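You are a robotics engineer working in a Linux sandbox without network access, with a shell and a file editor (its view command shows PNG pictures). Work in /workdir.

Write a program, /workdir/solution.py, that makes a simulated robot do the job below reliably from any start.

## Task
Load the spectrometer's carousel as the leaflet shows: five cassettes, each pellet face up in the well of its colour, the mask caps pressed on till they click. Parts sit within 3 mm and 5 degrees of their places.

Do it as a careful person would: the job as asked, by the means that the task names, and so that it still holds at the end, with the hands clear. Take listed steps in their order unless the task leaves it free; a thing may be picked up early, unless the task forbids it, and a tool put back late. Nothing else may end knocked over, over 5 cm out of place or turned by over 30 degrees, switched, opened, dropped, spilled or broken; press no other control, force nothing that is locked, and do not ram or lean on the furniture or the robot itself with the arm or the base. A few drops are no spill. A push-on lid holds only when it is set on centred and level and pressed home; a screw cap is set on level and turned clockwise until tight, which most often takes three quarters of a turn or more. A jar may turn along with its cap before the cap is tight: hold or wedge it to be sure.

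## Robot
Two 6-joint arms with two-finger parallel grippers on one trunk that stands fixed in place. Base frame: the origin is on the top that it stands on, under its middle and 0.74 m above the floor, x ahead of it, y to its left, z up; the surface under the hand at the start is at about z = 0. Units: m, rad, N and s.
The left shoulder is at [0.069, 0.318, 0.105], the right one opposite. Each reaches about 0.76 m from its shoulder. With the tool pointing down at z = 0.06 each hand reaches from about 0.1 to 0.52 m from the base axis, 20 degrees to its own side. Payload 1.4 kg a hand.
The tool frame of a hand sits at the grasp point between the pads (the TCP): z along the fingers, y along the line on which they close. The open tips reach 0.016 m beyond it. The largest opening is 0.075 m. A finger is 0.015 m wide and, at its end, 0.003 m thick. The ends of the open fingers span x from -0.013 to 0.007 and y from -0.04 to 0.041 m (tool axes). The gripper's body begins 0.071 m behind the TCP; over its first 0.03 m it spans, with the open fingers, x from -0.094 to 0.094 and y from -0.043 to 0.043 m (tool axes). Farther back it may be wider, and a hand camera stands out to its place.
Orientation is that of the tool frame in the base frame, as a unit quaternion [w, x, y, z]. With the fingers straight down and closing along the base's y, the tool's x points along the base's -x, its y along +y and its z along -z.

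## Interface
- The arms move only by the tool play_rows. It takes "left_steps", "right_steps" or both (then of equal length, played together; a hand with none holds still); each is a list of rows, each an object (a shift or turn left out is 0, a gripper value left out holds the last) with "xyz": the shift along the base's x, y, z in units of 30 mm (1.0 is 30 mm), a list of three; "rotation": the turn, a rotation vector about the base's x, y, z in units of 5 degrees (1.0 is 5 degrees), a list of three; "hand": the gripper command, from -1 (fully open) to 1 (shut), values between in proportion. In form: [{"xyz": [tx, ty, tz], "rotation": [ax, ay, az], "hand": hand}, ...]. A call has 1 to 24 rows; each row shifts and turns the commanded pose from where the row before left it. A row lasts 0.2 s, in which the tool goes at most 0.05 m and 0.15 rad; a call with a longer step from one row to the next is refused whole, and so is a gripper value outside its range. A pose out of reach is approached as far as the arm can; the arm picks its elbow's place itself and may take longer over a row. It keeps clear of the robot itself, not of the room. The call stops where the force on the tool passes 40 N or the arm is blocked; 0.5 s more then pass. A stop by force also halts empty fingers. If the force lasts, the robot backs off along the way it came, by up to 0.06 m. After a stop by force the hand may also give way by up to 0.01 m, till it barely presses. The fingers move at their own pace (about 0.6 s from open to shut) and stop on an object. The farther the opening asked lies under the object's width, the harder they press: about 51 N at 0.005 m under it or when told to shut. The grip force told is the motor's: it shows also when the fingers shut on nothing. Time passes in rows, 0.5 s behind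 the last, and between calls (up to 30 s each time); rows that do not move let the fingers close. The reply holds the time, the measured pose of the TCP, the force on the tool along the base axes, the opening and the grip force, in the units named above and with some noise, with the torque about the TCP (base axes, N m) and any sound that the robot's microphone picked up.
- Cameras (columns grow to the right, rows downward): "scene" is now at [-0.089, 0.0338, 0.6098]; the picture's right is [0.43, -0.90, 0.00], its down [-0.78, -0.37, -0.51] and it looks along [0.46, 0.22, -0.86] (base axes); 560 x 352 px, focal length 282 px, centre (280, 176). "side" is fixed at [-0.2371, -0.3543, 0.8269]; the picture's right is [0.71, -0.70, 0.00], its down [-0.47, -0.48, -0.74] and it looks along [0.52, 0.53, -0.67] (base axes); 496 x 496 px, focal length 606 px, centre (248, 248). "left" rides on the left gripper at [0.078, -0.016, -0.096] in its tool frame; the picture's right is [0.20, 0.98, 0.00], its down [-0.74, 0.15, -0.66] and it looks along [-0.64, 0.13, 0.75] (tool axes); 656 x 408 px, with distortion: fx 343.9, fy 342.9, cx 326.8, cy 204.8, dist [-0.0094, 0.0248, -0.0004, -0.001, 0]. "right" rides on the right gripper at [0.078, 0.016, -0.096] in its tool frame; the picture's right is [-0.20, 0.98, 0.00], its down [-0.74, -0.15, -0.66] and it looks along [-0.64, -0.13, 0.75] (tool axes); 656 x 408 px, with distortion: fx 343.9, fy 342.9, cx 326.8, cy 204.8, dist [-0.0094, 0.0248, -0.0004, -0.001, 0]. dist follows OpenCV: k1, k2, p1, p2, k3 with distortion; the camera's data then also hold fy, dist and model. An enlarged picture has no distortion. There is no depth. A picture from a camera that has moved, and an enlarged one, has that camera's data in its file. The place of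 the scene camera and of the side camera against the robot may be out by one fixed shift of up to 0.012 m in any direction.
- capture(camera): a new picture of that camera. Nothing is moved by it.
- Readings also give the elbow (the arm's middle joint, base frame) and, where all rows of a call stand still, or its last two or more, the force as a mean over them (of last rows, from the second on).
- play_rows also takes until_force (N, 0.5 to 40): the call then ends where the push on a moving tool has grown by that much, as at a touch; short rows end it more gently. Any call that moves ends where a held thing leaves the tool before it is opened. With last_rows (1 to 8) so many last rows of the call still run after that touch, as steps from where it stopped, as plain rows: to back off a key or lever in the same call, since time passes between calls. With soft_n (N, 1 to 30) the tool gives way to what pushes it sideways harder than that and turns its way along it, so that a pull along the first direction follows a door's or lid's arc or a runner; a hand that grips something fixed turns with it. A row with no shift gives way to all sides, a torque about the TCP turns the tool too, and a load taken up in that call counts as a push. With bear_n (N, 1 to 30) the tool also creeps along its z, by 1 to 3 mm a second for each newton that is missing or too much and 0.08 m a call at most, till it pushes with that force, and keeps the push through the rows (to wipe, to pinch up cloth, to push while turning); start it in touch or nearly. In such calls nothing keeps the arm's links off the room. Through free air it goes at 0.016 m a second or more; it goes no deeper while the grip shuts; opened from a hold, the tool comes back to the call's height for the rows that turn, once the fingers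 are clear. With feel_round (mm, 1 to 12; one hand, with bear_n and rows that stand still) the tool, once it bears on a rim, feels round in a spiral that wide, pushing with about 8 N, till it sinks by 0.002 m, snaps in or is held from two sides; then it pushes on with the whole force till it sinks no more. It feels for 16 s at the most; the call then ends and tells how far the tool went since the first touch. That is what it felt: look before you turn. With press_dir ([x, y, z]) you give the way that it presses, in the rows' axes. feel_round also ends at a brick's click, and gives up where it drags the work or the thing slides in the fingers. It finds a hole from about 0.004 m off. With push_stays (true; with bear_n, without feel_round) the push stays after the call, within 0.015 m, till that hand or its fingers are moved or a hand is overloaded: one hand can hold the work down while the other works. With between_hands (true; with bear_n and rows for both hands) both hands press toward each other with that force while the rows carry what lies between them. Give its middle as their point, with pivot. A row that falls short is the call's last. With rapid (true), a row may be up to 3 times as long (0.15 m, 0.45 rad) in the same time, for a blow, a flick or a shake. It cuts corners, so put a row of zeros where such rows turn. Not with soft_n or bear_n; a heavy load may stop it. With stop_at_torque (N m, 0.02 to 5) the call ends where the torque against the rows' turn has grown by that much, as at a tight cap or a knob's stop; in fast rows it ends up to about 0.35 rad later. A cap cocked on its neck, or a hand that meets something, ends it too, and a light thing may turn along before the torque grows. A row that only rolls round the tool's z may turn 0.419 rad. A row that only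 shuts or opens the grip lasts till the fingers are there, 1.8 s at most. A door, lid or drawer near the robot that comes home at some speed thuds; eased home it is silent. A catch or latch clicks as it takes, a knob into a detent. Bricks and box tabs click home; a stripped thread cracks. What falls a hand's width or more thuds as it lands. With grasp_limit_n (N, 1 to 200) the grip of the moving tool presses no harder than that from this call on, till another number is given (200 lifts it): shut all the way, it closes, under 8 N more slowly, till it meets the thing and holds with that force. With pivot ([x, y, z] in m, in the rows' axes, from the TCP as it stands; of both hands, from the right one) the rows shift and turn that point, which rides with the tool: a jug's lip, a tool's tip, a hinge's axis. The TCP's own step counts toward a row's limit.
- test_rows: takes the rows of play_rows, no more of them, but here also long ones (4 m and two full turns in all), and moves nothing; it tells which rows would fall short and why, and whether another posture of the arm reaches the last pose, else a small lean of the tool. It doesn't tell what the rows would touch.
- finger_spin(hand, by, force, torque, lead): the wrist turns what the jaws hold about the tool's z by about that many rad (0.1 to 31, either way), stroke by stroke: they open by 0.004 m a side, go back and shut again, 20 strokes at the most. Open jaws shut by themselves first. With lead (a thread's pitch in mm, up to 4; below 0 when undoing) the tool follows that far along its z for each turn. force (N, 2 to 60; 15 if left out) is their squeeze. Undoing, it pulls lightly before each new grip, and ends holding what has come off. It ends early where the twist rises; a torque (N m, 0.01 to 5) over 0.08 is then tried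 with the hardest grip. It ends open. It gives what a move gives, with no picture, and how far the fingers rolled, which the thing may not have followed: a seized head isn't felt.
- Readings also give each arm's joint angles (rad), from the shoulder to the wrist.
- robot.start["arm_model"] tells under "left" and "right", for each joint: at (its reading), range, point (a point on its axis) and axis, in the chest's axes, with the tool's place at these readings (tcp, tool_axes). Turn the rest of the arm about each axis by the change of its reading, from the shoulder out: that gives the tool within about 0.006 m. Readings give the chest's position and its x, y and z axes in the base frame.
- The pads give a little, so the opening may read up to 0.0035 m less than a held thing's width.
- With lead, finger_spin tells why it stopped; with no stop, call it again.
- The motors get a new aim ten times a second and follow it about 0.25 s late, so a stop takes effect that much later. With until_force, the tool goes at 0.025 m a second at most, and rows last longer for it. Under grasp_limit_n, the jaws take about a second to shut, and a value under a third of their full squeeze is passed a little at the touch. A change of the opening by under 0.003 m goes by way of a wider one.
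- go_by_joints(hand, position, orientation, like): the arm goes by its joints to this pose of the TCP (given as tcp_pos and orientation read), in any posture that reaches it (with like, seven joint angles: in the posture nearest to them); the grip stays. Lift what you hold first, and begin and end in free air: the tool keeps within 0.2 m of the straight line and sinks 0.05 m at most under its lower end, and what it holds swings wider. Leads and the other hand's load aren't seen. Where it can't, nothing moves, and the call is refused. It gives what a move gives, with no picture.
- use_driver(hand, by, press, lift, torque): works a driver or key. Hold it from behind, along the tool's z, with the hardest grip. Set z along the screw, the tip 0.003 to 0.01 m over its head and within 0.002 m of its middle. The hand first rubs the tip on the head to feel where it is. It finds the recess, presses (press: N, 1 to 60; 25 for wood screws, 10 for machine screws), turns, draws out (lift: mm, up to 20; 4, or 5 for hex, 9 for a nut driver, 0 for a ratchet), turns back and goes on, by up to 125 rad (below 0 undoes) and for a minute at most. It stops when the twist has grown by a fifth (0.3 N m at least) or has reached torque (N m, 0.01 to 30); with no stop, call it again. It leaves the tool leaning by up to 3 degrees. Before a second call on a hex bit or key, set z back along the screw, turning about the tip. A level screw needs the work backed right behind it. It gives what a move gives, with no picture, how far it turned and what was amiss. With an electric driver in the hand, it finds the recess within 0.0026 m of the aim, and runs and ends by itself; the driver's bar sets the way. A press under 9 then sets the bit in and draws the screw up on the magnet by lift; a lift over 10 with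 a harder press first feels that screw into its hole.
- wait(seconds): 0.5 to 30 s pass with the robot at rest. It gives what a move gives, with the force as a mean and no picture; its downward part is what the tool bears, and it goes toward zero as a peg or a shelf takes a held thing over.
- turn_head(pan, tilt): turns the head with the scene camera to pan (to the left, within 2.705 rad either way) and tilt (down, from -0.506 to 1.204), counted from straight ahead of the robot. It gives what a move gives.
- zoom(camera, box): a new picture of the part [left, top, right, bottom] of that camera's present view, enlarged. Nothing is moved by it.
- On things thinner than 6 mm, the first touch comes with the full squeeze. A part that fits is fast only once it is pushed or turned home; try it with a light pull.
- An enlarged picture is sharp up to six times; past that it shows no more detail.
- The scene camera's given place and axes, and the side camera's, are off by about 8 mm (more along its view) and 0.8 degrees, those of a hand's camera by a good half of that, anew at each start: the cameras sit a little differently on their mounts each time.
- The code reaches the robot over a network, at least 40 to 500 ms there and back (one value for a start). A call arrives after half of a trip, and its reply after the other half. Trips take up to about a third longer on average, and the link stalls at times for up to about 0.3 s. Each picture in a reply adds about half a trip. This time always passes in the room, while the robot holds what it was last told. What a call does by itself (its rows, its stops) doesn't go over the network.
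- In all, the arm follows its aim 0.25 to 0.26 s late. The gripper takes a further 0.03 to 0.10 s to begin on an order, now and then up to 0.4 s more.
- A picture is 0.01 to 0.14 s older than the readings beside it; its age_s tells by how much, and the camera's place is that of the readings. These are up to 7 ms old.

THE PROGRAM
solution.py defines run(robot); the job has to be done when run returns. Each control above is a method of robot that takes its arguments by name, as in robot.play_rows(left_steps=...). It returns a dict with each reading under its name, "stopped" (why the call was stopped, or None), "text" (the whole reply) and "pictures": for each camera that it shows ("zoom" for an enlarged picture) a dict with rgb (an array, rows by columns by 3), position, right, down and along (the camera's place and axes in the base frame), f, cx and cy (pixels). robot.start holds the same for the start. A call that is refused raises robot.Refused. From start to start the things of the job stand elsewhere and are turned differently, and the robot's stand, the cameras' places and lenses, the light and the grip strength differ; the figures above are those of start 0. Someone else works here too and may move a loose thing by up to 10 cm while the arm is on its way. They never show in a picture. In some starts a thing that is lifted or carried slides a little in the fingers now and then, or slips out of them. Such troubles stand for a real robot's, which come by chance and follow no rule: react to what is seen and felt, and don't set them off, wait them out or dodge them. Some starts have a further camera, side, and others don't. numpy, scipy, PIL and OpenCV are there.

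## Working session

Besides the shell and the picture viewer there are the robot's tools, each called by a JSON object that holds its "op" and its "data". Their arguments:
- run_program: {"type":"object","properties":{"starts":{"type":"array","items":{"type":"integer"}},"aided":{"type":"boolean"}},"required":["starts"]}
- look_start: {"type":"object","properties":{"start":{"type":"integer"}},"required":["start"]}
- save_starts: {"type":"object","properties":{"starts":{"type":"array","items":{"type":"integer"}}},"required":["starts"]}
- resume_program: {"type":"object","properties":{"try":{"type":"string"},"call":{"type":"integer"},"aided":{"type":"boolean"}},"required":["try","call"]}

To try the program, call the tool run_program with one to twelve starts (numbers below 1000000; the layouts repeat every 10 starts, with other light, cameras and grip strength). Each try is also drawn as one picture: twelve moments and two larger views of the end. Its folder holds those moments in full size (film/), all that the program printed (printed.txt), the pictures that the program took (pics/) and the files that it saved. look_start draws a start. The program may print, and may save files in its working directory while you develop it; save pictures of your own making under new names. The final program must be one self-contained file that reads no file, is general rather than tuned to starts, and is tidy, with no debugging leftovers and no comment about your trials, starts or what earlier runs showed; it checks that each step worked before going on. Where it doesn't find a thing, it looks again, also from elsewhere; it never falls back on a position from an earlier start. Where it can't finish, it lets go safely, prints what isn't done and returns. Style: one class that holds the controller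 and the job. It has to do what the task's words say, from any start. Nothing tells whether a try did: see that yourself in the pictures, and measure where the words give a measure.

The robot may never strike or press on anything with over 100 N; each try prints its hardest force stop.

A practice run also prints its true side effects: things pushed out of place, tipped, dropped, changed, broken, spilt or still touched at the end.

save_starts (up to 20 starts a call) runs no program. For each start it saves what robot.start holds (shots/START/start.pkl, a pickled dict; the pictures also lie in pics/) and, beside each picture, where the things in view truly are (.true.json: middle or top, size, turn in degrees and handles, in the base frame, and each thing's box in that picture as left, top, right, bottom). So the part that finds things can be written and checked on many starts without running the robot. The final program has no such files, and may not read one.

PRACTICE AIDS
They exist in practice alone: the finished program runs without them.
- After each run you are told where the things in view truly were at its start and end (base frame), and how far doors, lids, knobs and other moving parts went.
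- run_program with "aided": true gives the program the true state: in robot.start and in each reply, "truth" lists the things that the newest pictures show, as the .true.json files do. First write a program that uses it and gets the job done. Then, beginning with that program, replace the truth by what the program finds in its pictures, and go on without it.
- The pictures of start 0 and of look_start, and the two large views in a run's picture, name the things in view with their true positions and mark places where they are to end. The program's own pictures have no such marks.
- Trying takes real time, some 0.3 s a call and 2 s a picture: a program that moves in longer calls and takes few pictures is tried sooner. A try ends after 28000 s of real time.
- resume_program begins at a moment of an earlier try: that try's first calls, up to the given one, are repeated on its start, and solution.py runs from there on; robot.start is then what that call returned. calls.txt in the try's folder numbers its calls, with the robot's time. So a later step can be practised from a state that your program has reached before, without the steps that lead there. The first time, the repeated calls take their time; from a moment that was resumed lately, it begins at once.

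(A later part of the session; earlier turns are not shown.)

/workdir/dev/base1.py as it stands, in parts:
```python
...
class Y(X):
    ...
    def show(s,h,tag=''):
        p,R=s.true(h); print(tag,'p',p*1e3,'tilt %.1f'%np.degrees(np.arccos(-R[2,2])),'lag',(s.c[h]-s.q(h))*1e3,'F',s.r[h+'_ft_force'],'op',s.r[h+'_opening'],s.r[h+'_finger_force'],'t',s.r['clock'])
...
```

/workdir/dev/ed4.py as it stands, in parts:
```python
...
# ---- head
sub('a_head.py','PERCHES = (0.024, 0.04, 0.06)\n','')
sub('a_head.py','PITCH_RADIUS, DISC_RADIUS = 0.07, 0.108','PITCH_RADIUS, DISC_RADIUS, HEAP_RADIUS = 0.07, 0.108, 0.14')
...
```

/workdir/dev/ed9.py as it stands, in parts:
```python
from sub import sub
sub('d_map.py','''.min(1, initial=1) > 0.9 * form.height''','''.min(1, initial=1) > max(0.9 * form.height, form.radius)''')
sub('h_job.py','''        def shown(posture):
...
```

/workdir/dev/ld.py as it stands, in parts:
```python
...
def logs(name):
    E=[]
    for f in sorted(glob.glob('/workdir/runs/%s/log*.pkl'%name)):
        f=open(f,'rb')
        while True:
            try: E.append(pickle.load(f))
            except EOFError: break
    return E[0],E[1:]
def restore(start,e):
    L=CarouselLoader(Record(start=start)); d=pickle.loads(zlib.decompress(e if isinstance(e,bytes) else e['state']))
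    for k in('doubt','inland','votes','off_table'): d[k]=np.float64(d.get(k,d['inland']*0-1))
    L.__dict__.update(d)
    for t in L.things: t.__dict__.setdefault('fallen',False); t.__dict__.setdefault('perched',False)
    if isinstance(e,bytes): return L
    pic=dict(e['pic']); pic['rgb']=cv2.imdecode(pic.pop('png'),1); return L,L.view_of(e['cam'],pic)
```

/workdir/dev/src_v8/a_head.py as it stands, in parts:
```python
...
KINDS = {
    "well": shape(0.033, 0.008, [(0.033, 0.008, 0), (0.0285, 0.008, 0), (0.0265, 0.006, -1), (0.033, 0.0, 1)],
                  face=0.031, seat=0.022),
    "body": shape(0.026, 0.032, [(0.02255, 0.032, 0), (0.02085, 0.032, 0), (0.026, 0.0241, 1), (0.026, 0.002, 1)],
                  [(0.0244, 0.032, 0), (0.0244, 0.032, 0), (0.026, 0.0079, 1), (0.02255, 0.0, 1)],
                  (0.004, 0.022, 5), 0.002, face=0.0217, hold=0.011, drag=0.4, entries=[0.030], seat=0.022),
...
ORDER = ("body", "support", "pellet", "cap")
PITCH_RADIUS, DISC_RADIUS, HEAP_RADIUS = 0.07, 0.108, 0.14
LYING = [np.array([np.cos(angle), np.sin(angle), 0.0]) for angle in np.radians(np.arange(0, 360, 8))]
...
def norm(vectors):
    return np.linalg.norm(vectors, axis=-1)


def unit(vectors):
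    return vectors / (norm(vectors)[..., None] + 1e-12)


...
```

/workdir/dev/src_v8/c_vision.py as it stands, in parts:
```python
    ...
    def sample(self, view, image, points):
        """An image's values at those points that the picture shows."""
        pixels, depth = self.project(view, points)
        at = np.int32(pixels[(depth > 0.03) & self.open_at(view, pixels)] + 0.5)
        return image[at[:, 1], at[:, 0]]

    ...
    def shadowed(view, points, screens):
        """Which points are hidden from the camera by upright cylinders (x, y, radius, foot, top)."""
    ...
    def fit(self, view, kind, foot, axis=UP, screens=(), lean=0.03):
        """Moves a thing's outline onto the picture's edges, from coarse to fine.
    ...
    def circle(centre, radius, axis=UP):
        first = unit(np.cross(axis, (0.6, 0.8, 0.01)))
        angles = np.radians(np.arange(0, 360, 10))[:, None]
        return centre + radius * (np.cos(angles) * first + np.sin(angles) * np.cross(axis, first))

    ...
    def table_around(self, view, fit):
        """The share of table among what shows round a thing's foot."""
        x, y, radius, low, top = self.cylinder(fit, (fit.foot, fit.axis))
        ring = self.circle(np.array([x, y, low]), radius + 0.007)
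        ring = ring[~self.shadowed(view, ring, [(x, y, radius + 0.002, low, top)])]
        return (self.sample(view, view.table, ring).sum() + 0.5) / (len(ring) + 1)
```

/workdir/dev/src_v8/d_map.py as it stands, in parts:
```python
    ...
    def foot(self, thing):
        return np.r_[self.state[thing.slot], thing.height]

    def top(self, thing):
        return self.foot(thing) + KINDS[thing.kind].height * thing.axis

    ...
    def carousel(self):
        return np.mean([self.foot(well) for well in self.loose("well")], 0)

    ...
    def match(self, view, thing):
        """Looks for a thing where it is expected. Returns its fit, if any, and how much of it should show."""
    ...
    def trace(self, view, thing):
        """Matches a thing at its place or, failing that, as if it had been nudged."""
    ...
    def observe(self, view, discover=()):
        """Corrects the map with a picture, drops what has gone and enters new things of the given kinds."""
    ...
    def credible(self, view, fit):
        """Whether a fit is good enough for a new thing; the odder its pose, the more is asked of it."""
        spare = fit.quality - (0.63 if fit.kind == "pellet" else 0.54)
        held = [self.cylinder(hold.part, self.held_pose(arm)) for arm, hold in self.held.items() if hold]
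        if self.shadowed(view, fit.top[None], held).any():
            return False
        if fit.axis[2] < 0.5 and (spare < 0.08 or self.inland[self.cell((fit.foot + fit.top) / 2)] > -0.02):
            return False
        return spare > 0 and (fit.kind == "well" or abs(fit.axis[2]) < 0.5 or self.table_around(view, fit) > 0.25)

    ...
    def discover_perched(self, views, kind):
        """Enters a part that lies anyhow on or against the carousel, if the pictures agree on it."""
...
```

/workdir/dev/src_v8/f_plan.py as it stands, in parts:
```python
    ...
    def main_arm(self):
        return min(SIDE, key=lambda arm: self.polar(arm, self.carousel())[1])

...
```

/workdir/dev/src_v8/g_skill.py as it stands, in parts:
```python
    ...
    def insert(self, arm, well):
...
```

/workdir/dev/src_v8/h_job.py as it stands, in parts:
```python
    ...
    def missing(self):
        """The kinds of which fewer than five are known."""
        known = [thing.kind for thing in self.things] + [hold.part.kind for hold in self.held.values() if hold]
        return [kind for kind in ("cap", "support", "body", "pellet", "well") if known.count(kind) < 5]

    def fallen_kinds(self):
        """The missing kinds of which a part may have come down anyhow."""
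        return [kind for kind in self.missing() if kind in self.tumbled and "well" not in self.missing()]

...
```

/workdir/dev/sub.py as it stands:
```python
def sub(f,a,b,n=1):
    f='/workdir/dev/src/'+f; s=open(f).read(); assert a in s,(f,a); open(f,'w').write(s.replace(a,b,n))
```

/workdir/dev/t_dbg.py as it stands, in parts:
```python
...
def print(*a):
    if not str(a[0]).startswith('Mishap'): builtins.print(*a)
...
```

```bash
cd /workdir/dev; cat src/h_job.py src/z_run.py; cat build.sh; cat t_dbg.py | head -150
```

```text
    # ---------------------------------------------------------------- the job

    def missing(self):
        """The kinds of which fewer than five are known."""
        known = [thing.kind for thing in self.things] + [hold.part.kind for hold in self.held.values() if hold]
        return [kind for kind in ("cap", "support", "body", "pellet", "well") if known.count(kind) < 5]

    def fallen_kinds(self):
        """The missing kinds of which a part may have come down anyhow."""
        return [kind for kind in self.missing() if kind in self.tumbled and "well" not in self.missing()]

    def park(self, swing):
        for arm in sorted(SIDE, key=lambda arm: -norm((self.joints(arm) - FOLDED)[1:])):
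            self.travel(arm, FOLDED + SWING * SIDE[arm] * swing, alone=True)

    def survey(self):
        """Folds both arms aside, another way each time, and looks over the whole table with the scene camera."""
        self.surveys += 1
        self.park((1.7, 1.1, 0.1)[self.surveys % 3])
        size = np.array(self.robot.start["pictures"]["scene"]["rgb"].shape[1::-1])
        half = size / 2 * min(1, self.robot.start["pictures"]["scene"]["f"] / 620)
        middle = np.r_[size / 2 - half, size / 2 + half]
        low = np.r_[size[0] / 2 - 1.3 * half[0], size[1] - 2.6 * half[1], size[0] / 2 + 1.3 * half[0], size[1]]
        tiles = [(pan, 1.17, middle) for pan in (0.55, -0.55)] + [(pan, 0.76, middle) for pan in (-1.2, -0.6, 0, 0.6, 1.2)]
        tiles += [(1.6, 1.17, middle), (1.4, 1.2, low), (-1.4, 1.2, low), (-1.6, 1.17, middle)]
        for pan, tilt, box in tiles:
            self.reading = self.robot.turn_head(pan=pan, tilt=tilt)
            self.look("scene", ("cap", "support", "body", "pellet", "well"),
                      [int(edge) for edge in np.clip(box, 0, np.tile(size, 2))])
        if self.loose("well"):
            self.reading = self.robot.turn_head(pan=float(np.arctan2(*self.carousel()[1::-1])), tilt=0.95)

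    def clear_postures(self, arm, places, axes):
        """The postures for those of some tool poses that are within reach and clear of everything."""
        joints = self.solve(arm, places, axes)
        joints = joints[np.isfinite(joints).all(-1)]
        if len(joints):
            known, unknown, _ = self.gaps(arm, joints, WIDEST, self.obstacles())
            joints = joints[(known > 0.015) & (unknown > 0.015)]
        return joints

    def viewpoints(self, arm, bearings, reaches, headings):
        """Clear postures above the table, at all these combinations."""
        bearing, reach, heading = (grid.ravel() for grid in np.meshgrid(bearings, reaches, headings, indexing="ij"))
        places = self.base(arm) + reach[:, None] * turn(2, bearing)[..., 0] + 0.135 * UP
        return self.clear_postures(arm, places, attitude(bearing + heading, np.interp(reach, (0.3, 0.5), (0.05, 0.3))))

    def vantage(self, arm, heading):
        """The posture at a heading from which a hand's camera sees most of the carousel, or None."""
        def merit(posture):
            view = self.preview(arm, posture)
            self.cover_fingers(view, WIDEST)
            rim = self.project(view, self.circle(centre, DISC_RADIUS))[0]
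            return self.open_at(view, rim).mean() + 0.6 * unit(view.eye - centre)[2]

        centre = self.carousel() + 0.02 * UP
        back, lean = np.array(list(product((-0.04, 0.0, 0.04, 0.08, 0.12), (-0.4, -0.2, 0.0, 0.2)))).T
        places = centre + 0.11 * UP - np.outer(back, turn(2, heading)[:, 0])
        return max(self.clear_postures(arm, places, attitude(heading, lean)), key=merit, default=None)

    def calibrate(self, arm):
        """Shows a hand's camera the known things from several postures, which tells the arm's errors."""
        if arm in self.calibrated:
            return
        bearing, reach = self.polar(arm, self.carousel())
        reaches, views = min(reach, 0.44) * np.array([1, 0.85, 0.7, 0.55]), []
        postures = [FOLDED + SWING * bearing]
        for swing, heading in ((0, 0), (-0.25, 0.9), (0.25, -0.9)):
            postures += list(self.viewpoints(arm, bearing + swing, reaches, heading)[:1])
        for posture in postures:
            self.travel(arm, posture, WIDEST)
            views.append(self.look(arm, self.missing()))
        self.find_fingertips(views)
        self.calibrated.append(arm)

    def overlook(self):
        """Looks down on the carousel from several sides for a part that has fallen on it."""
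        arm, views = self.main_arm(), []
        self.doubt[norm((GROUND - self.carousel())[..., :2]) < DISC_RADIUS] = 0
        for heading in np.linspace(-1.4, 1.4, 5) + 0.25 * np.sin(self.searches) + self.polar(arm, self.carousel())[0]:
            if (posture := self.vantage(arm, heading)) is not None:
                self.travel(arm, posture, WIDEST)
                views.append(self.look(arm, self.missing()))
                if not self.fallen_kinds():
                    return
        for kind in self.fallen_kinds() if views else ():
            self.discover_perched(views, kind)

    def explore(self):
        """Looks with a hand's camera at the part of the table where most is still in doubt."""
        self.searches += 1
        if self.fallen_kinds() and (self.searches % 6 == 5 or self.doubt[self.cell(self.carousel())] > 0.4):
            return self.overlook()
        if self.searches % 6 == 0:
            self.tumbled.update(kind for kind in ORDER if kind in self.missing() and self.searches > 6)
            return self.survey()
        doubt = self.doubt * self.table * (self.in_reach(GROUND) & ~self.taken())
        cells = np.argsort(-doubt, axis=None)[:1500]
        points, doubt, plans = GROUND.reshape(-1, 3)[cells] + 0.01 * UP, doubt.ravel()[cells], []
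        for arm in SIDE:
            screens = [cylinder for cylinder in self.obstacles() if cylinder[4] > 0.015]
            for joints in self.viewpoints(arm, np.arange(-2.4, 2.5, 0.3), (0.17, 0.3, 0.45), (0, -0.9, 0.9, -1.6, 1.6)):
                view = self.preview(arm, joints)
                pixels, depth = self.project(view, points)
                shown = (depth > 0.05) & (norm(points - view.eye) < 0.45) & self.open_at(view, pixels, 30)
                shown &= (pixels[:, 1] < 0.45 * view.size[1]) | (abs(pixels[:, 0] / view.size[0] - 0.5) > 0.35)
                gain = doubt[shown][~self.shadowed(view, points[shown], screens)].sum()
                gain *= (1 if arm in self.calibrated else 0.3) / (4 + norm(joints - self.joints(arm)))
                shunned = any(other == arm and norm(joints - posture) < 0.1 for other, posture in self.shunned)
                plans.append(Record(arm=arm, joints=joints, cost=-gain * (not shunned)))
        plan = cheapest(plans)
        self.shunned.append((plan.arm, plan.joints))
        self.calibrate(plan.arm)
        self.travel(plan.arm, plan.joints, WIDEST)
        self.look(plan.arm, self.missing())

    def next_wells(self):
        """The kind of part that is due, and the wells that lack it, the far ones first."""
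        wells = sorted(self.loose("well"), key=lambda well: -self.polar(self.main_arm(), self.foot(well))[1])
        stage = min(len(well.stack) for well in wells)
        return (ORDER[stage], [well for well in wells if len(well.stack) == stage]) if stage < len(ORDER) else (None, [])

    def fetch(self, kind, wells):
        """Takes up a part that is due, or makes one easier to take."""
        main = self.main_arm()
        parts = sorted(self.loose(kind), key=lambda part: part.failures + self.polar(main, self.foot(part))[1])
        parts = [part for part in parts if self.on_carousel(self.ground(part))] or parts
        pairs = [(part, well) for well in wells for part in parts if part.colour in ("plain", well.colour)]
        if not pairs:
            return self.explore()
        for self.least_elbow, self.guard_margin in ((STEADY_ELBOW, self.guard_margin), (LOWER[2], 0.0)):
            plan = any_plan(self.plan(part, well) for part, well in pairs[:5])
            if plan := plan or any_plan(self.plan_clearing(part) for part, _ in pairs[:5]):
                break
        else:
            for part in [part for other in ORDER for part in self.loose(other) if part.score < 2 or other == kind]:
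                self.lose(part)
            raise RuntimeError(f"no hand can get at a {kind}")
        if plan.arm not in self.calibrated:
            return self.calibrate(plan.arm)
        try:
            (self.pick if plan.stroke is None else self.drag)(plan)
        except RuntimeError:
            self.shunned.append((plan.arm, plan.joints))
            plan.hold.part.failures += 1
            self.guard_margin += 0.003
            if plan.hold.part.perched and not self.held[plan.arm]:
                self.lose(plan.hold.part)
            raise
        self.guard_margin = 0.0

    def deliver(self, arm, kind, wells):
        """Puts the held part in its well, or on the table where it has to be gripped anew."""
        hold = self.held[arm]
        wells = [well for well in wells if hold.part.kind == kind and hold.part.colour in ("plain", well.colour)]
        well = not hold.aside and next((well for well in wells if self.placing(hold, well)), None)
        if not well:
            return self.set_aside(arm)
        try:
            self.insert(arm, well)
        except RuntimeError:
            hold.part.failures += 1
            if self.held[arm]:
                self.held[arm].aside = hold.part.failures % 3 == 0
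            raise

    def recover(self):
        """Lifts both hands clear after a mishap and notes what has left the fingers."""
        for arm in SIDE:
            if self.held[arm] and self.reading[arm + "_opening"] < 0.008:
                self.suspect(self.pose(arm)[0])
                self.tumbled.add(self.held[arm].part.kind)
                self.held[arm] = None
            self.rise(arm, 0.11 if self.on_carousel(self.pose(arm)[0]) else CRUISE)

    def drop_stray_wells(self):
        """Drops from the map what was taken for a well but doesn't lie on a circle with the others."""
        wells = self.loose("well")
        feet = np.array([self.foot(well) for well in wells]).reshape(-1, 3)
        chords = 2 * PITCH_RADIUS * np.sin(np.radians([36, 72]))
        partners = (abs(norm(feet[:, None] - feet)[..., None] - chords) < 0.015).any(-1).sum(-1)
        for well, count in zip(wells, partners):
            if count < partners.max() - 1 and not well.stack:
                self.lose(well)

    def advance(self):
        """Does the next thing that the job needs."""
        arm = next((arm for arm in SIDE if self.held[arm]), None)
        self.drop_stray_wells()
        if not self.loose("well"):
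            self.survey()
        elif self.main_arm() not in self.calibrated:
            self.calibrate(self.main_arm())
        elif "well" in self.missing() or (self.missing() and self.searches < self.search_until and not arm):
            self.explore()
        elif arm:
            self.deliver(arm, *self.next_wells())
        else:
            self.fetch(*self.next_wells())

    def loaded(self):
        return sum(len(well.stack) for well in self.loose("well"))

    def attempt(self, action, *arguments):
        """Runs an action; after a mishap it lifts the hands clear. Tells whether it went through."""
        try:
            action(*arguments)
            return True
        except (RuntimeError, self.robot.Refused) as error:
            print(f"Mishap: {error}")
            if action != self.recover:
                self.attempt(self.recover)
            return False

    def begin(self):
        self.view_of("scene", self.robot.start["pictures"]["scene"])
        for arm in SIDE:
            self.take_up(arm)
        for arm in SIDE:
            self.follow(arm, self.eased([self.joints(arm), FOLDED + SWING * self.joints(arm)[0]]))

    def finish(self):
        """Sets down what is still held, takes the hands away and tells what is left undone."""
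        for arm in SIDE:
            for _ in range(3):
                if self.held[arm]:
                    self.attempt(self.set_aside, arm)
        self.attempt(self.park, 1.1)
        stacks = {well.colour: well.stack for well in self.loose("well")}
        for colour in TONES:
            lacking = ORDER[len(stacks.get(colour, ())):]
            if lacking:
                print(f"Not done: the {colour} well lacks its {', '.join(lacking)}.")

    def load(self):
        self.attempt(self.begin)
        best = idle = 0
        while best < len(TONES) * len(ORDER) and idle < PATIENCE:
            self.attempt(self.advance)
            best, idle = (self.loaded(), 0) if self.loaded() > best else (best, idle + 1)
        self.finish()


def run(robot):
    CarouselLoader(robot).load()
#!/bin/sh
# build.sh [tail.py]: assembles solution.py; with a tail, a practice version
cd /workdir/dev; cat src/*.py "$@" > ../solution.py; python3 -m py_compile ../solution.py && wc -l ../solution.py; rm -rf ../__pycache__


import pickle,time,traceback,zlib
np.set_printoptions(precision=1,suppress=True,linewidth=200)
class Spy:
    def __init__(s,robot,L): s.r=robot; s.L=L; s.start=robot.start; s.Refused=robot.Refused; s.n=0; s.calls=[]; s.keys=set(); s.truth=robot.start.get('truth') or []
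    def __getattr__(s,name):
        f=getattr(s.r,name)
        def g(**k):
            s.n+=1; r=f(**k)
            if r.get('truth') and name!='test_rows': s.truth=r['truth']
            if 'pictures' in r and r['pictures']: s.pic=r['pictures']
            if 'heard' in r['text']: s.L.say('   ~ %s %s'%(name,[l for l in r['text'].split('\n') if 'heard' in l]))
            if name=='play_rows' and (r['stopped'] or 'heard' in r['text'] and 'snap' not in r['text']): s.L.say('   !! %s | %s'%(r['stopped'],[l for l in r['text'].split('\n') if 'heard' in l]),True)
            if name=='play_rows' and r['stopped'] and 'limit' in r['stopped']: s.L.say('   ?? '+repr(r['text']))
            if name in('play_rows','go_by_joints'):
                odd=[l[:200] for l in r['text'].split('\n') if (l.split(':')[0] not in s.keys or ' row' in l) and 'heard' not in l]; s.keys.update(l.split(':')[0] for l in odd)
                if odd and s.n>6: s.L.say('   ## %s %s'%(name,odd))
            if name=='go_by_joints' and s.L.command.get(k['hand']) is not None:
                a=k['hand']; q=s.L.joints(a); s.L.say('   sync %s moved %.1f'%(a,norm(np.array(r[a+'_tcp_pos'])-s.L.reading[a+'_tcp_pos'])*1e3)) if norm(np.array(r[a+'_tcp_pos'])-s.L.reading[a+'_tcp_pos'])>.003 else 0
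            if name=='play_rows': s.calls.append((s.n,s.L.tag,len(list(k.values())[0]),{a:b for a,b in r.items() if a not in('pictures','text','truth')}))
            return r
        return g
class Debug(CarouselLoader):
    def __init__(s,robot):
        s.tag=''; s.t0=time.time(); s.out=open('trace.txt','w'); s.logf=open('log.pkl','wb'); s.views=0; s.depth=0
        pickle.dump(robot.start,s.logf); super().__init__(Spy(robot,s))
    def say(s,t,loud=False):
        t='[%d v%d] %s'%(s.robot.n,s.views,t); s.out.write(t+'\n'); s.out.flush()
        if loud: print(t[:170])
    def snap(s):
        d={k:v for k,v in s.__dict__.items() if k not in('robot','out','logf','last_view','reading')}
        for k in('doubt','inland','votes','off_table'): d[k]=np.float16(d[k])
        d['last_view']={k:v and Record(joints=getattr(v,'joints',None)) for k,v in s.last_view.items()}
        d['reading']={k:v for k,v in s.reading.items() if k not in('pictures','truth','arm_model')}
        return zlib.compress(pickle.dumps(d),1)
    def picture(s,camera,box=None):
        st=s.snap(); v=super().picture(camera,box); pic=dict(s.robot.pic['zoom' if box else camera]); pic['png']=cv2.imencode('.png',pic.pop('rgb'))[1]
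        pickle.dump(dict(cam=camera,tag=s.tag,pic=pic,state=st,truth=s.robot.truth,call=s.robot.n),s.logf); s.logf.flush(); s.views+=1
        if s.views%50==0: s.logf=open('log%d.pkl'%(s.views//50),'wb')
        return v
    def name(s,t): return '%s%s%s'%('' if t.colour=='plain' else t.colour+' ',t.kind,s.foot(t)[:2]*1e3)+('~%s'%t.axis if t.axis[2]<.5 else '')
    def look(s,camera,discover=(),box=None,focus=None):
        before=list(s.things); v=super().look(camera,discover,box,focus)
        s.say('  look %s seen %d new %s lost %s missing %s'%(camera,len(v.seen),[s.name(t) for t in s.things if t not in before] if camera!='scene' else '',[s.name(t) for t in before if t not in s.things],s.missing()))
        return v
    def near(s,p,kind):
        T=[t for t in s.robot.truth if kind in t['name'].replace('pellet support','support')]
        if not T: return ''
        t=min(T,key=lambda t:norm(np.array(t['centre'])-p)); return 'truth%s tilt %s'%(np.array(t['centre'])*1e3,t['tilt']) if norm(np.array(t['centre'])-p)<.05 else ''
    def desc(s,p):
        pl,ax=s.pose(p.arm,p.joints); return '%s %s cost %.1f lean %.2f open %.0f q %s'%(p.arm,s.name(p.hold.part),p.cost,np.arccos(-ax[2,2]),p.opening*1e3,np.degrees(p.joints).round())
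    def pick(s,p):
        s.tag='pick'; s.say('PICK %s%s'%(s.desc(p),(' ASIDE' if p.hold.aside else '')+(' axis %s'%p.hold.part.axis if p.hold.part.axis[2]<.5 else ''))); super().pick(p); h=s.held[p.arm]
        s.say('  held w %.1f foot err %s'%(s.reading[p.arm+'_opening']*1e3,(h.foot-p.hold.foot)*1e3))
    def drag(s,p):
        s.tag='drag'; s.say('DRAG %s F%.0f stroke %s %s'%(s.desc(p),p.force,p.stroke*1e3,s.near(s.top(p.hold.part),p.hold.part.kind))); super().drag(p); s.say('  dragged '+s.near(s.top(p.hold.part),p.hold.part.kind))
    def sight(s,p):
        d=super().sight(p); s.say('  sight %s q %.2f %s'%(d*1e3,p.hold.part.fit.quality,s.near(s.top(p.hold.part),p.hold.part.kind))); return d
    def settle(s,arm,point,target,tol,ahead=0.0):
        def err(a): pl,ax=s.pose(arm,s.joints(arm)+a*SHOULDER); return (pl+ax@point-target)*1e3
        n=s.robot.n; e=err(ahead); a=super().settle(arm,point,target,tol,ahead); s.say('  settle %s -> %s in %d'%(e,err(a),s.robot.n-n)); return a
    def measure_hold(s,view):
        h=s.held[view.camera]; f,a=h.foot.copy(),h.axis.copy(); super().measure_hold(view); h=s.held[view.camera]; p,ax=s.held_pose(view.camera)
        s.say('  hold dfoot %s daxis %s at %s %s'%((h.foot-f)*1e3,np.degrees(h.axis-a),(p+ax*KINDS[h.part.kind].height/2)*1e3,s.near(p,h.part.kind)))
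    def insert(s,arm,well):
        s.tag='insert'; s.say('INSERT %s %s'%(s.held[arm].part.kind,s.name(well))); super().insert(arm,well)
    def enter(s,arm,goal,seat,height):
        super().enter(arm,goal,seat,height); s.say('  entered %s (mouth %.0f)'%((s.held_pose(arm)[0]-seat)*1e3,height*1e3))
    def seat(s,arm,goal,seat):
        if s.held[arm].part.kind=='cap': s.say('  before press: snapped %s body %s'%(s.snapped,s.near(seat,'body')))
        try: super().seat(arm,goal,seat)
        finally: s.say('  seated %s snap %s F %s %s'%((s.held_pose(arm)[0]-seat)*1e3,s.snapped,s.reading[arm+'_ft_force'],s.near(seat+UP*.01,s.held[arm].part.kind)))
    def check_seat(s,stance,well,floor):
        part=well.stack[-1]
        try: super().check_seat(stance,well,floor)
        finally: s.say('  check off %s lean %s q %.2f %s'%((s.foot(part)-s.foot(well))[:2]*1e3,np.degrees(part.fit.axis[:2]),part.fit.quality,s.near(s.top(part),part.kind)))
    def overlook(s): s.tag='overlook'; s.say('OVERLOOK'); super().overlook()
    def discover_perched(s,views,kind):
        t=time.time(); before=list(s.things); super().discover_perched(views,kind)
        s.say('  perched %s in %d views: %s %.0fs'%(kind,len(views),['%s z %.0f axis %s'%(s.name(p),s.ground(p)[2]*1e3,np.round(p.axis*100)) for p in s.things if p not in before],time.time()-t))
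    def set_aside(s,arm): s.tag='aside'; s.say('ASIDE'); super().set_aside(arm)
    def plan_aside(s,arm):
        t=time.time(); p=super().plan_aside(arm); s.say('  spot %s'%(p and '%s axis %s fall %.2f lean %.2f'%(p.spot*1e3,p.axis,p.fall,np.arccos(-s.pose(arm,p.joints)[1][2,2])))+' %.1fs'%(time.time()-t)); return p
    def explore(s): s.tag='explore'; s.say('EXPLORE %s'%s.missing()); super().explore()
    def calibrate(s,arm):
        if arm in s.calibrated: return
        s.tag='cal'; s.say('CALIBRATE '+arm); super().calibrate(arm); e=s.state[BLOCK[arm]]; s.say('  base %s off %s mount %s'%(e[SHIFT]*1e3,np.degrees(e[OFFSET]),e[MOUNT_SHIFT]*1e3))
    def recover(s): s.say('RECOVER '+traceback.format_exc().strip().split('\n')[-1][:200]); super().recover()
    def lookouts(s,st,thing,floor):
        t=time.time(); r=super().lookouts(st,thing,floor); p=s.pose(st.arm,st.joints)[0]; s.say('  lookouts %s %.1fs'%([(s.pose(st.arm,j)[0]-p)*1e3 for j in r],time.time()-t)); return r
import builtins
def print(*a):
    if not str(a[0]).startswith('Mishap'): builtins.print(*a)
def run(robot):
    L=Debug(robot)
    try: L.load()
    except Exception: L.say(traceback.format_exc()); print(traceback.format_exc()[-600:])
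    L.say('END stacks %s real %.0f sim %.0f'%([len(w.stack) for w in L.loose('well')],time.time()-L.t0,L.reading['clock']),True)
    pickle.dump(L.robot.calls,open('calls.pkl','wb')); pickle.dump(L.snap(),open('end.pkl','wb'))
```

```bash
cd /workdir/dev; cat u5.py u6.py ld.py sub.py; ls ../tries | tail -12; grep -n "OVERLOOK\|perched" ../tries/042_start58/trace.txt | head -30
```

```text
"""u5.py kind:run:views ...: discover_perched and the plan"""
from ld import *
for a in sys.argv[1:]:
    kind,run,ks=a.split(':'); start,E=logs(run); V=[]
    for k in map(int,ks.split(',')):
        L,v=restore(start,E[k-1]); L.observe(v); V.append(v)
    L.held=dict.fromkeys(SIDE); form=KINDS[kind]; t=time.time(); R=list(L.rummage(V,kind)); print(a,'%.1fs'%(time.time()-t)); L.rummage=lambda *a:R
    S=[L.cylinder(t) for t in L.things]; c=L.carousel()
    print('   truth',[(np.array(t['centre'])*1e3,t['tilt']) for t in E[k-1]['truth'] if t['name'].endswith(kind) and norm((t['centre']-c)[:2])<.15 and (t['tilt']>5 or abs(norm((t['centre']-c)[:2])-.07)>.014)])
    for m,a in R[:int(os.environ.get('M',3))]:
        F=[L.fit(v,kind,m-form.height/2*a,a,v.screens+S) for v in V]
        print('  ',m*1e3,'tilt %.0f az %.0f'%(np.degrees(np.arccos(a[2])),np.degrees(np.arctan2(a[1],a[0]))),' | '.join('q%.2f s%.2f d%.0f %s'%(f.quality,f.shown,norm((f.foot+f.top)/2-m)*1e3,(L.colour_of(v,f,v.screens+S) or '-')[0]) if f else '--' for f,v in zip(F,V)))
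    L.discover_perched(V,kind); p=L.things[-1]
    if p.perched:
        t=time.time(); pl=L.plan(p,None); print('   FOUND',p.colour,L.ground(p)*1e3,np.round(p.axis*100),pl and '%s cost %.1f lean %.2f hold lean %.2f open %.0f'%(pl.arm,pl.cost,np.arccos(-L.pose(pl.arm,pl.joints)[1][2,2]),pl.hold.lean if pl.stroke is None else 9,pl.opening*1e3),'%.1fs'%(time.time()-t))
"""u6.py: all overlooks of a run: the scores of the candidates"""
from ld import *
import re
for run in sys.argv[1:]:
    start,E=logs(run); T=open('/workdir/runs/%s/trace.txt'%run).read().split('\n'); n=0
    for l in T:
        m=re.match(r'\[\d+ v(\d+)\]   perched (\w+) in (\d) views',l)
        if not m or n>=2: continue
        n+=1; k,kind,c=int(m[1]),m[2],int(m[3]); V=[]
        for j in range(k-c+1,k+1):
            L,v=restore(start,E[j-1]); L.observe(v); V.append(v)
        form=KINDS[kind]; S=[L.cylinder(t) for t in L.things]; cc=L.carousel()
        print(run,l[:150]); print('   truth',[(np.array(t['centre'])*1e3,t['tilt']) for t in E[k-1]['truth'] if t['name'].endswith(kind) and norm((t['centre']-cc)[:2])<.15])
        C=[(np.r_[seat, form.seat + form.height / 2], way) for seat in L.open_seats(kind) for way in (UP, -UP)]+list(L.rummage(V,kind))[:2]
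        for m,a in C:
            F=[L.fit(v,kind,m-form.height/2*a,a,v.screens+S) for v in V]
            G=[f for f,v in zip(F,V) if f and norm((f.foot+f.top)/2-m)<.006 and L.colour_of(v,f,v.screens+S,'plain' if kind!='pellet' else L.spare_colours(m)[0])]
            print('  ',m*1e3,'tilt %.0f'%np.degrees(np.arccos(a[2])),'score %.2f'%sum(f.shown*(f.quality-.45) for f in G),' | '.join('q%.2f s%.2f d%.0f %s'%(f.quality,f.shown,norm((f.foot+f.top)/2-m)*1e3,(L.colour_of(v,f,v.screens+S) or '-')[0]) if f else '--' for f,v in zip(F,V)))
import pickle,glob,json,time,sys,os
sys.path.insert(0,'/workdir/dev')
exec(compile(''.join(open(f).read() for f in sorted(glob.glob('/workdir/dev/src/*.py'))),'/workdir/solution.py','exec'))
from plot import grid
np.set_printoptions(precision=1,suppress=True,linewidth=200)
def load(name):
    D=pickle.load(open(glob.glob('/workdir/runs/%s/log.pkl'%name)[0],'rb'))
    for e in D['log']: e['pic']['rgb']=cv2.imdecode(e['pic'].pop('png'),1)
    return D
def draw(L,view,fits,k=1,lab=None):
    im=cv2.resize(view.rgb[:,:,::-1].copy(),None,fx=k,fy=k)
    im[cv2.resize(cv2.morphologyEx(view.covered,cv2.MORPH_GRADIENT,np.ones((2,2))),None,fx=k,fy=k)>0]=(0,255,0)
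    for f in fits:
        _,px,_,sh=L.outline(view,f.kind,f.foot,f.axis); col={'well':(255,255,0),'body':(255,255,255),'support':(0,255,0),'pellet':(255,0,255),'cap':(0,0,255)}[f.kind]
        for p in px[sh]: cv2.circle(im,tuple(np.int32((p+.5)*k)),0 if k<2 else 1,col,-1)
        cv2.putText(im,'%s%d'%(f.kind[0],f.quality*100) if lab is None else lab(f),tuple(np.int32(L.project(view,f.top)[0]*k)),0,.45,col,1)
    return im
import zlib
def logs(name):
    E=[]
    for f in sorted(glob.glob('/workdir/runs/%s/log*.pkl'%name)):
        f=open(f,'rb')
        while True:
            try: E.append(pickle.load(f))
            except EOFError: break
    return E[0],E[1:]
def restore(start,e):
    L=CarouselLoader(Record(start=start)); d=pickle.loads(zlib.decompress(e if isinstance(e,bytes) else e['state']))
    for k in('doubt','inland','votes','off_table'): d[k]=np.float64(d.get(k,d['inland']*0-1))
    L.__dict__.update(d)
    for t in L.things: t.__dict__.setdefault('fallen',False); t.__dict__.setdefault('perched',False)
    if isinstance(e,bytes): return L
    pic=dict(e['pic']); pic['rgb']=cv2.imdecode(pic.pop('png'),1); return L,L.view_of(e['cam'],pic)
def sub(f,a,b,n=1):
    f='/workdir/dev/src/'+f; s=open(f).read(); assert a in s,(f,a); open(f,'w').write(s.replace(a,b,n))ls: cannot access '../tries': No such file or directory
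grep: ../tries/042_start58/trace.txt: No such file or directory
```

```bash
cd /workdir/dev; ls ../runs | tail -12; grep -n "OVERLOOK\|perched" ../runs/042_start58/trace.txt | head -30; tail -3 ../runs/042_start58/trace.txt; echo; grep -n "OVERLOOK\|perched\|~\[" ../runs/042_start59/trace.txt | cut -c1-200 | head -60
```

```text
041_start98
041_start99
042_start50
042_start52
042_start53
042_start54
042_start55
042_start57
042_start58
042_start59
042_start71
042_start76
80:[166 v25] OVERLOOK
87:[192 v30]   perched body in 5 views: [] 14s
101:[237 v37] OVERLOOK
107:[267 v42]   perched body in 5 views: [] 16s
169:[406 v65] OVERLOOK
175:[432 v70]   perched body in 5 views: [] 14s
198:[484 v85] OVERLOOK
204:[510 v90]   perched body in 5 views: [] 15s
226:[570 v105] OVERLOOK
232:[596 v110]   perched body in 5 views: [] 15s
254:[651 v125] OVERLOOK
260:[676 v130]   perched body in 5 views: [] 13s
282:[737 v145] OVERLOOK
288:[766 v150]   perched body in 5 views: [] 13s
310:[821 v165] OVERLOOK
316:[850 v170]   perched body in 5 views: [] 13s
[901 v184] EXPLORE ['body']
[910 v185]   look left seen 2 new [] lost [] missing ['body']
[919 v185] END stacks [1, 1, 1, 1, 0] real 2109 sim 1634

48:[98 v19] OVERLOOK
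195:[363 v48] OVERLOOK
202:[389 v53]   perched support in 5 views: ['support[ 388.8 -249. ] z 39 axis [-43. -55.  72.]'] 13s
274:[505 v66] OVERLOOK
278:[521 v69]   look right seen 11 new ['white pellet[ 540.6 -284. ]~[-0.9  0.5  0. ]'] lost [] missing []
279:[521 v69] PICK right white pellet[ 540.6 -284. ]~[-0.9  0.5  0. ] cost 9.5 lean 0.50 open 45 q [ 5. 32. 87. 36. 15. 39.] ASIDE axis [-0.9  0.5  0. ]
288:[543 v73] OVERLOOK
289:[548 v74]   look right seen 9 new ['white pellet[ 507.6 -128.9]~[0.7 0.7 0. ]'] lost [] missing []
341:[643 v84] OVERLOOK
344:[659 v87]   look right seen 10 new ['white pellet[ 542.  -290.2]~[-0.8  0.6  0. ]'] lost [] missing []
345:[659 v87] PICK right white pellet[ 542.  -290.2]~[-0.8  0.6  0. ] cost 10.3 lean 0.30 open 45 q [ 2. 41. 69. 55.  8. 44.] ASIDE axis [-0.8  0.6  0. ]
360:[697 v94] OVERLOOK
363:[713 v97]   look right seen 10 new ['white pellet[ 374.9 -117.7]~[-0.5  0.9 -0. ]'] lost [] missing []
366:[713 v97] OVERLOOK
367:[718 v98]   look right seen 9 new ['white pellet[ 499.9 -121.9]~[0.6 0.8 0. ]'] lost [] missing []
370:[718 v98] OVERLOOK
371:[723 v99]   look right seen 9 new ['white pellet[ 478.8 -110.8]~[ 0.5  0.9 -0. ]'] lost [] missing []
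374:[723 v99] OVERLOOK
375:[728 v100]   look right seen 9 new ['white pellet[ 467.4 -105.9]~[ 0.4  0.9 -0. ]'] lost [] missing []
378:[728 v100] OVERLOOK
379:[733 v101]   look right seen 10 new ['white pellet[ 475.5 -109.4]~[ 0.4  0.9 -0. ]'] lost [] missing []
382:[733 v101] OVERLOOK
383:[738 v102]   look right seen 9 new ['white pellet[ 483.6 -112.6]~[ 0.5  0.9 -0. ]'] lost [] missing []
386:[738 v102] OVERLOOK
389:[753 v105]   look right seen 10 new ['white pellet[ 372.6 -119.5]~[-0.5  0.8 -0. ]'] lost [] missing []
392:[753 v105] OVERLOOK
395:[768 v108]   look right seen 10 new ['white pellet[ 374.5 -118.2]~[-0.5  0.9 -0. ]'] lost [] missing []
398:[768 v108] OVERLOOK
401:[783 v111]   look right seen 9 new ['white pellet[ 541.5 -283.9]~[-0.9  0.5  0. ]'] lost [] missing []
402:[783 v111] PICK right white pellet[ 541.5 -283.9]~[-0.9  0.5  0. ] cost 12.3 lean 0.50 open 45 q [ 4. 30. 90. 32. 10. 28.] ASIDE axis [-0.9  0.5  0. ]
415:[817 v117] OVERLOOK
416:[823 v118]   look right seen 8 new ['white pellet[ 505.  -125.9]~[0.7 0.7 0. ]'] lost [] missing []
419:[823 v118] OVERLOOK
422:[838 v121]   look right seen 10 new ['white pellet[ 377.2 -116.3]~[-0.5  0.9 -0. ]'] lost [] missing []
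425:[838 v121] OVERLOOK
426:[843 v122]   look right seen 9 new ['white pellet[ 478.7 -110. ]~[ 0.5  0.9 -0. ]'] lost [] missing []
429:[843 v122] OVERLOOK
430:[848 v123]   look right seen 10 new ['white pellet[ 472.3 -107.8]~[ 0.4  0.9 -0. ]'] lost [] missing []
```

```bash
cd /workdir/dev; export OMP_NUM_THREADS=1 OPENBLAS_NUM_THREADS=1
cat > u9.py <<'E'
"""u9.py run...: every lying discovery in hand views, true or false, with features"""
from ld import *
import re
for run in sys.argv[1:]:
    T=open('/workdir/runs/%s/trace.txt'%run).read().split('\n'); ks=[int(re.match(r'\[\d+ v(\d+)\]',l)[1]) for l in T if '  look ' in l and '~[' in l.split(' lost ')[0]]
    if not ks: continue
    start,E=logs(run)
    for k in ks:
        L,v=restore(start,E[k-1]); before=list(L.things); L.observe(v,L.missing())
        new=[t for t in L.things if t not in before and abs(t.axis[2])<.5]
        if not new: print(run,k,'none')
        for t in new:
            m=(L.foot(t)+L.top(t))/2; f=t.fit; fm=(f.foot+f.top)/2
            tr=[(norm(np.array(q['centre'])-m),q['tilt']) for e in E[max(0,k-2):k+1] for q in e['truth'] if q['name'].endswith(t.kind)]
            d,tilt=min(tr,default=(9,0)); form=KINDS[t.kind]
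            tb=L.sample(v,v.table,L.circle(fm,form.height/3,unit(v.eye-fm))).mean()
            over=L.shadowed(v,m[None],[(*L.carousel()[:2],DISC_RADIUS,0,.08)])[0]
            print(run,k,t.kind,m*1e3,'TRUE ' if d<.025 and tilt>45 else 'false','d %.0f tilt %.0f q %.2f shown %.2f table %.2f around %.2f over %d far %.0f dz %.0f'%(d*1e3,tilt,f.quality,f.shown,tb,L.table_around(v,f),over,norm(v.eye-m)*1e3,(fm-m)[2]*1e3),flush=True)
E
(python3 u9.py $(ls ../runs | grep '^042') > /tmp/u9a.txt 2>&1 &) ; python3 u9.py $(ls ../runs | grep '^04[01]') > /tmp/u9b.txt 2>&1; sleep 20; cat /tmp/u9a.txt /tmp/u9b.txt
```

```text
042_start50 37 none
042_start50 58 none
042_start52 43 body [220.8 213.8  26. ] TRUE  d 6 tilt 90 q 0.75 shown 1.00 table 0.06 around 0.54 over 0 far 285 dz -0
042_start52 105 none
042_start57 95 cap [365.5 191.4  27.3] false d 69 tilt 0 q 0.63 shown 1.00 table 0.00 around 0.02 over 1 far 258 dz -2
042_start59 69 pellet [ 536.1 -281.2   15.7] false d 85 tilt 9 q 0.84 shown 0.54 table 0.00 around 0.02 over 1 far 356 dz 3
042_start59 74 pellet [ 511.3 -125.1   15.7] false d 84 tilt 0 q 0.79 shown 0.67 table 0.06 around 0.31 over 1 far 267 dz 4
042_start59 87 pellet [ 537.6 -287.2   15.7] false d 88 tilt 9 q 0.74 shown 0.61 table 0.00 around 0.06 over 1 far 365 dz 2
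042_start59 97 pellet [ 372.1 -113.1   15.7] false d 77 tilt 0 q 0.79 shown 0.67 table 0.28 around 0.50 over 0 far 264 dz 4
042_start59 98 pellet [ 503.3 -117.8   15.7] false d 79 tilt 0 q 0.79 shown 0.67 table 0.17 around 0.27 over 1 far 269 dz 9
042_start59 99 pellet [ 481.3 -106.1   15.7] false d 68 tilt 0 q 0.87 shown 0.67 table 0.00 around 0.42 over 0 far 261 dz -6
042_start59 100 pellet [ 469.3 -100.9   15.7] false d 65 tilt 0 q 0.76 shown 0.67 table 0.00 around 0.30 over 0 far 269 dz -1
042_start59 101 pellet [ 477.8 -104.6   15.7] false d 67 tilt 0 q 0.82 shown 0.67 table 0.00 around 0.34 over 0 far 265 dz -3
042_start59 102 pellet [ 486.3 -107.9   15.7] false d 70 tilt 0 q 0.82 shown 0.67 table 0.00 around 0.44 over 0 far 264 dz 15
042_start59 105 pellet [ 369.7 -115.    15.7] false d 76 tilt 0 q 0.76 shown 0.67 table 0.28 around 0.50 over 0 far 263 dz 3
042_start59 108 pellet [ 371.7 -113.6   15.7] false d 77 tilt 0 q 0.79 shown 0.67 table 0.36 around 0.50 over 0 far 268 dz 2
042_start59 111 pellet [ 536.8 -281.2   15.7] false d 86 tilt 9 q 0.74 shown 0.60 table 0.00 around 0.02 over 1 far 358 dz 3
042_start59 118 pellet [ 508.6 -122.    15.7] false d 82 tilt 0 q 0.84 shown 0.67 table 0.08 around 0.31 over 1 far 270 dz 14
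042_start59 121 pellet [ 374.6 -111.6   15.7] false d 78 tilt 0 q 0.79 shown 0.67 table 0.31 around 0.50 over 0 far 267 dz 2
042_start59 122 pellet [ 481.1 -105.2   15.7] false d 68 tilt 0 q 0.82 shown 0.67 table 0.00 around 0.34 over 0 far 264 dz 10
041_start90 32 none
041_start90 43 support [175.3 497.1  19.5] TRUE  d 9 tilt 90 q 0.80 shown 1.00 table 0.00 around 0.90 over 0 far 260 dz 1
041_start90 107 cap [191.8  84.1  27.3] false d 254 tilt 0 q 0.84 shown 1.00 table 0.00 around 0.98 over 0 far 247 dz 1
041_start91 53 support [454.2 170.4  19.4] false d 33 tilt 91 q 0.72 shown 0.36 table 0.00 around 0.02 over 1 far 241 dz 12
041_start91 112 cap [253.2 170.   27.3] false d 88 tilt 0 q 0.88 shown 0.47 table 0.00 around 0.89 over 0 far 273 dz 2
041_start91 115 cap [253.1 169.9  27.3] false d 88 tilt 0 q 0.85 shown 0.95 table 0.00 around 0.80 over 0 far 252 dz 1
041_start93 47 support [155.1 540.3  19.4] TRUE  d 8 tilt 90 q 0.76 shown 0.79 table 0.00 around 0.58 over 0 far 400 dz -3
041_start93 64 none
041_start94 58 none
041_start96 115 none
041_start96 123 none
041_start97 89 none
041_start97 99 none
```

```bash
cd /workdir/dev; export OMP_NUM_THREADS=1 OPENBLAS_NUM_THREADS=1
cat > /tmp/p.py <<'E'
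import sys; sys.path.insert(0,'/workdir/dev')
from sub import sub
sub('d_map.py','''        return spare > 0 and (fit.kind == "well" or abs(fit.axis[2]) < 0.5 or self.table_around(view, fit) > 0.25)''',
'''        room = 0.25 if abs(fit.axis[2]) > 0.5 else 0.6 if fit.kind == "pellet" else 0.1
        return spare > 0 and (fit.kind == "well" or self.table_around(view, fit) > room)''')
sub('h_job.py','''        """Looks down on the carousel from several sides for a part that has fallen on it."""
        arm, views = self.main_arm(), []
''','''        """Looks down on the carousel from several sides for a part that has fallen on it.

        What several pictures agree on goes before what only one of them seems to show.
        """
        arm, views, known, doubtful = self.main_arm(), [], list(self.things), []
''')
sub('h_job.py','''                if not self.fallen_kinds():
                    return
        for kind in self.fallen_kinds() if views else ():
            self.discover_perched(views, kind)
''','''                doubtful = [thing for thing in self.things if thing not in known and thing.score < 2]
                if not self.fallen_kinds() and not doubtful:
                    return
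        self.things = [thing for thing in self.things if thing not in doubtful]
        for kind in self.fallen_kinds() if views else ():
            self.discover_perched(views, kind)
        self.things += [thing for thing in doubtful if thing.kind in self.missing()]
''')
sub('a_head.py','0.07, 0.108, 0.14','0.07, 0.108, 0.16')
E
python3 /tmp/p.py
(python3 u5.py body:042_start58:26,27,28,29,30 body:042_start58:38,39,40,41,42 body:042_start58:66,67,68,69,70 > /tmp/a.txt 2>&1 &); python3 u5.py body:042_start58:86,87,88,89,90 body:042_start58:106,107,108,109,110 body:042_start58:126,127,128,129,130; sleep 3; cat /tmp/a.txt; python3 tv.py 042_start58 26 27 28 29 30 38 -d
```

```text
body:042_start58:86,87,88,89,90 13.5s
   truth [(array([498., 189.,  26.]), 28)]
   [308.2 251.2  31.7] tilt 177 az 16 q0.38 s0.79 d20 p | q0.44 s0.70 d6 p | q0.44 s0.95 d22 p | q0.43 s0.66 d5 p | q0.08 s0.45 d2 p
   [305.8 250.5  33.3] tilt 172 az 18 q0.55 s0.52 d7 p | q0.44 s0.78 d8 p | q0.44 s0.74 d7 p | q0.52 s0.68 d4 p | q0.46 s0.49 d8 p
   [384.2 269.4  66.2] tilt 165 az -88 q0.49 s0.83 d7 p | q0.35 s0.88 d6 p | q0.45 s0.58 d5 p | q0.23 s0.66 d12 p | q0.39 s1.00 d13 p
body:042_start58:106,107,108,109,110 12.3s
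   truth [(array([498., 189.,  26.]), 28)]
   [308.  250.5  30.8] tilt 178 az 91 q0.95 s0.55 d6 p | q0.47 s0.69 d2 p | q0.46 s0.70 d7 p | q0.45 s0.69 d7 p | q0.73 s0.32 d3 p
   [305.9 249.8  32.7] tilt 174 az 61 q0.42 s0.83 d18 p | q0.44 s0.69 d3 p | q0.48 s0.84 d14 p | q0.47 s0.68 d4 p | q0.59 s0.38 d10 p
   [307.2 244.8  31.4] tilt 177 az 11 q0.36 s0.81 d24 p | q0.43 s0.68 d6 p | q0.46 s0.84 d19 p | q0.45 s0.79 d8 p | q0.93 s0.37 d6 p
   FOUND plain [308.  250.5  14. ] [  -0.    3. -100.] left cost 32.2 lean 0.40 hold lean -2.74 open 66 0.3s
body:042_start58:126,127,128,129,130 12.0s
   truth [(array([498., 189.,  26.]), 28)]
   [308.1 250.6  32.5] tilt 174 az 89 q0.94 s0.58 d6 p | q0.50 s0.74 d5 p | q0.44 s0.70 d5 p | q0.49 s0.67 d5 p | q0.57 s0.38 d6 p
   [306.  249.9  32.9] tilt 175 az 38 q0.44 s0.63 d4 p | q0.49 s0.68 d3 p | q0.48 s0.95 d20 p | q0.61 s0.68 d4 p | q0.56 s0.35 d7 p
   [306.8 245.8  31. ] tilt 178 az 57 q0.92 s0.55 d10 p | q0.56 s0.69 d7 p | q0.52 s0.84 d18 p | q0.52 s0.81 d8 p | q0.94 s0.41 d5 p
body:042_start58:26,27,28,29,30 12.2s
   truth [(array([498., 189.,  26.]), 28)]
   [295.  169.5  31.7] tilt 176 az -126 q0.45 s0.27 d7 p | q0.38 s0.54 d6 p | q0.44 s0.68 d2 p | q0.40 s0.69 d4 p | q0.38 s0.67 d4 p
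   [307.3 250.6  32.4] tilt 175 az -18 q0.51 s0.71 d6 p | q0.43 s0.84 d17 p | q0.44 s0.89 d18 p | q0.48 s0.56 d7 p | q0.25 s0.66 d9 p
   [293.6 168.7  34.3] tilt 170 az -8 q0.18 s0.24 d8 p | q0.28 s0.58 d7 p | q0.42 s0.68 d3 p | q0.47 s0.69 d2 p | q0.44 s0.69 d5 p
body:042_start58:38,39,40,41,42 11.4s
   truth [(array([498., 189.,  26.]), 28)]
   [294.4 169.3  31. ] tilt 178 az -76 q0.51 s0.39 d8 p | q0.15 s0.40 d2 - | q0.56 s0.62 d8 p | q0.34 s0.69 d5 p | q0.46 s0.67 d2 p
   [307.3 250.7  30.6] tilt 179 az 35 q0.95 s0.53 d6 p | q0.54 s0.68 d2 p | q0.48 s0.84 d13 p | q0.38 s0.67 d3 p | q0.47 s0.50 d7 p
   [294.  169.3  32.3] tilt 175 az -70 q0.55 s0.38 d6 p | q0.42 s0.56 d11 - | q0.40 s0.60 d4 p | q0.51 s0.68 d1 p | q0.41 s0.67 d4 p
body:042_start58:66,67,68,69,70 11.4s
   truth [(array([498., 189.,  26.]), 28)]
   [308.2 250.7  30.2] tilt 180 az -118 q0.95 s0.53 d5 p | q0.37 s0.84 d14 p | q0.43 s0.68 d2 p | q0.44 s0.67 d3 p | q0.04 s0.44 d5 p
   [306.  250.9  32.4] tilt 176 az -16 q0.49 s0.51 d8 p | q0.44 s0.84 d12 p | q0.46 s0.95 d20 p | q0.49 s0.69 d5 p | q0.13 s0.45 d2 p
   [384.4 267.6  66.5] tilt 172 az -115 q0.50 s0.72 d3 p | q0.28 s0.93 d4 p | q0.40 s0.52 d2 p | q0.20 s0.69 d7 p | q0.32 s1.00 d9 p
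```

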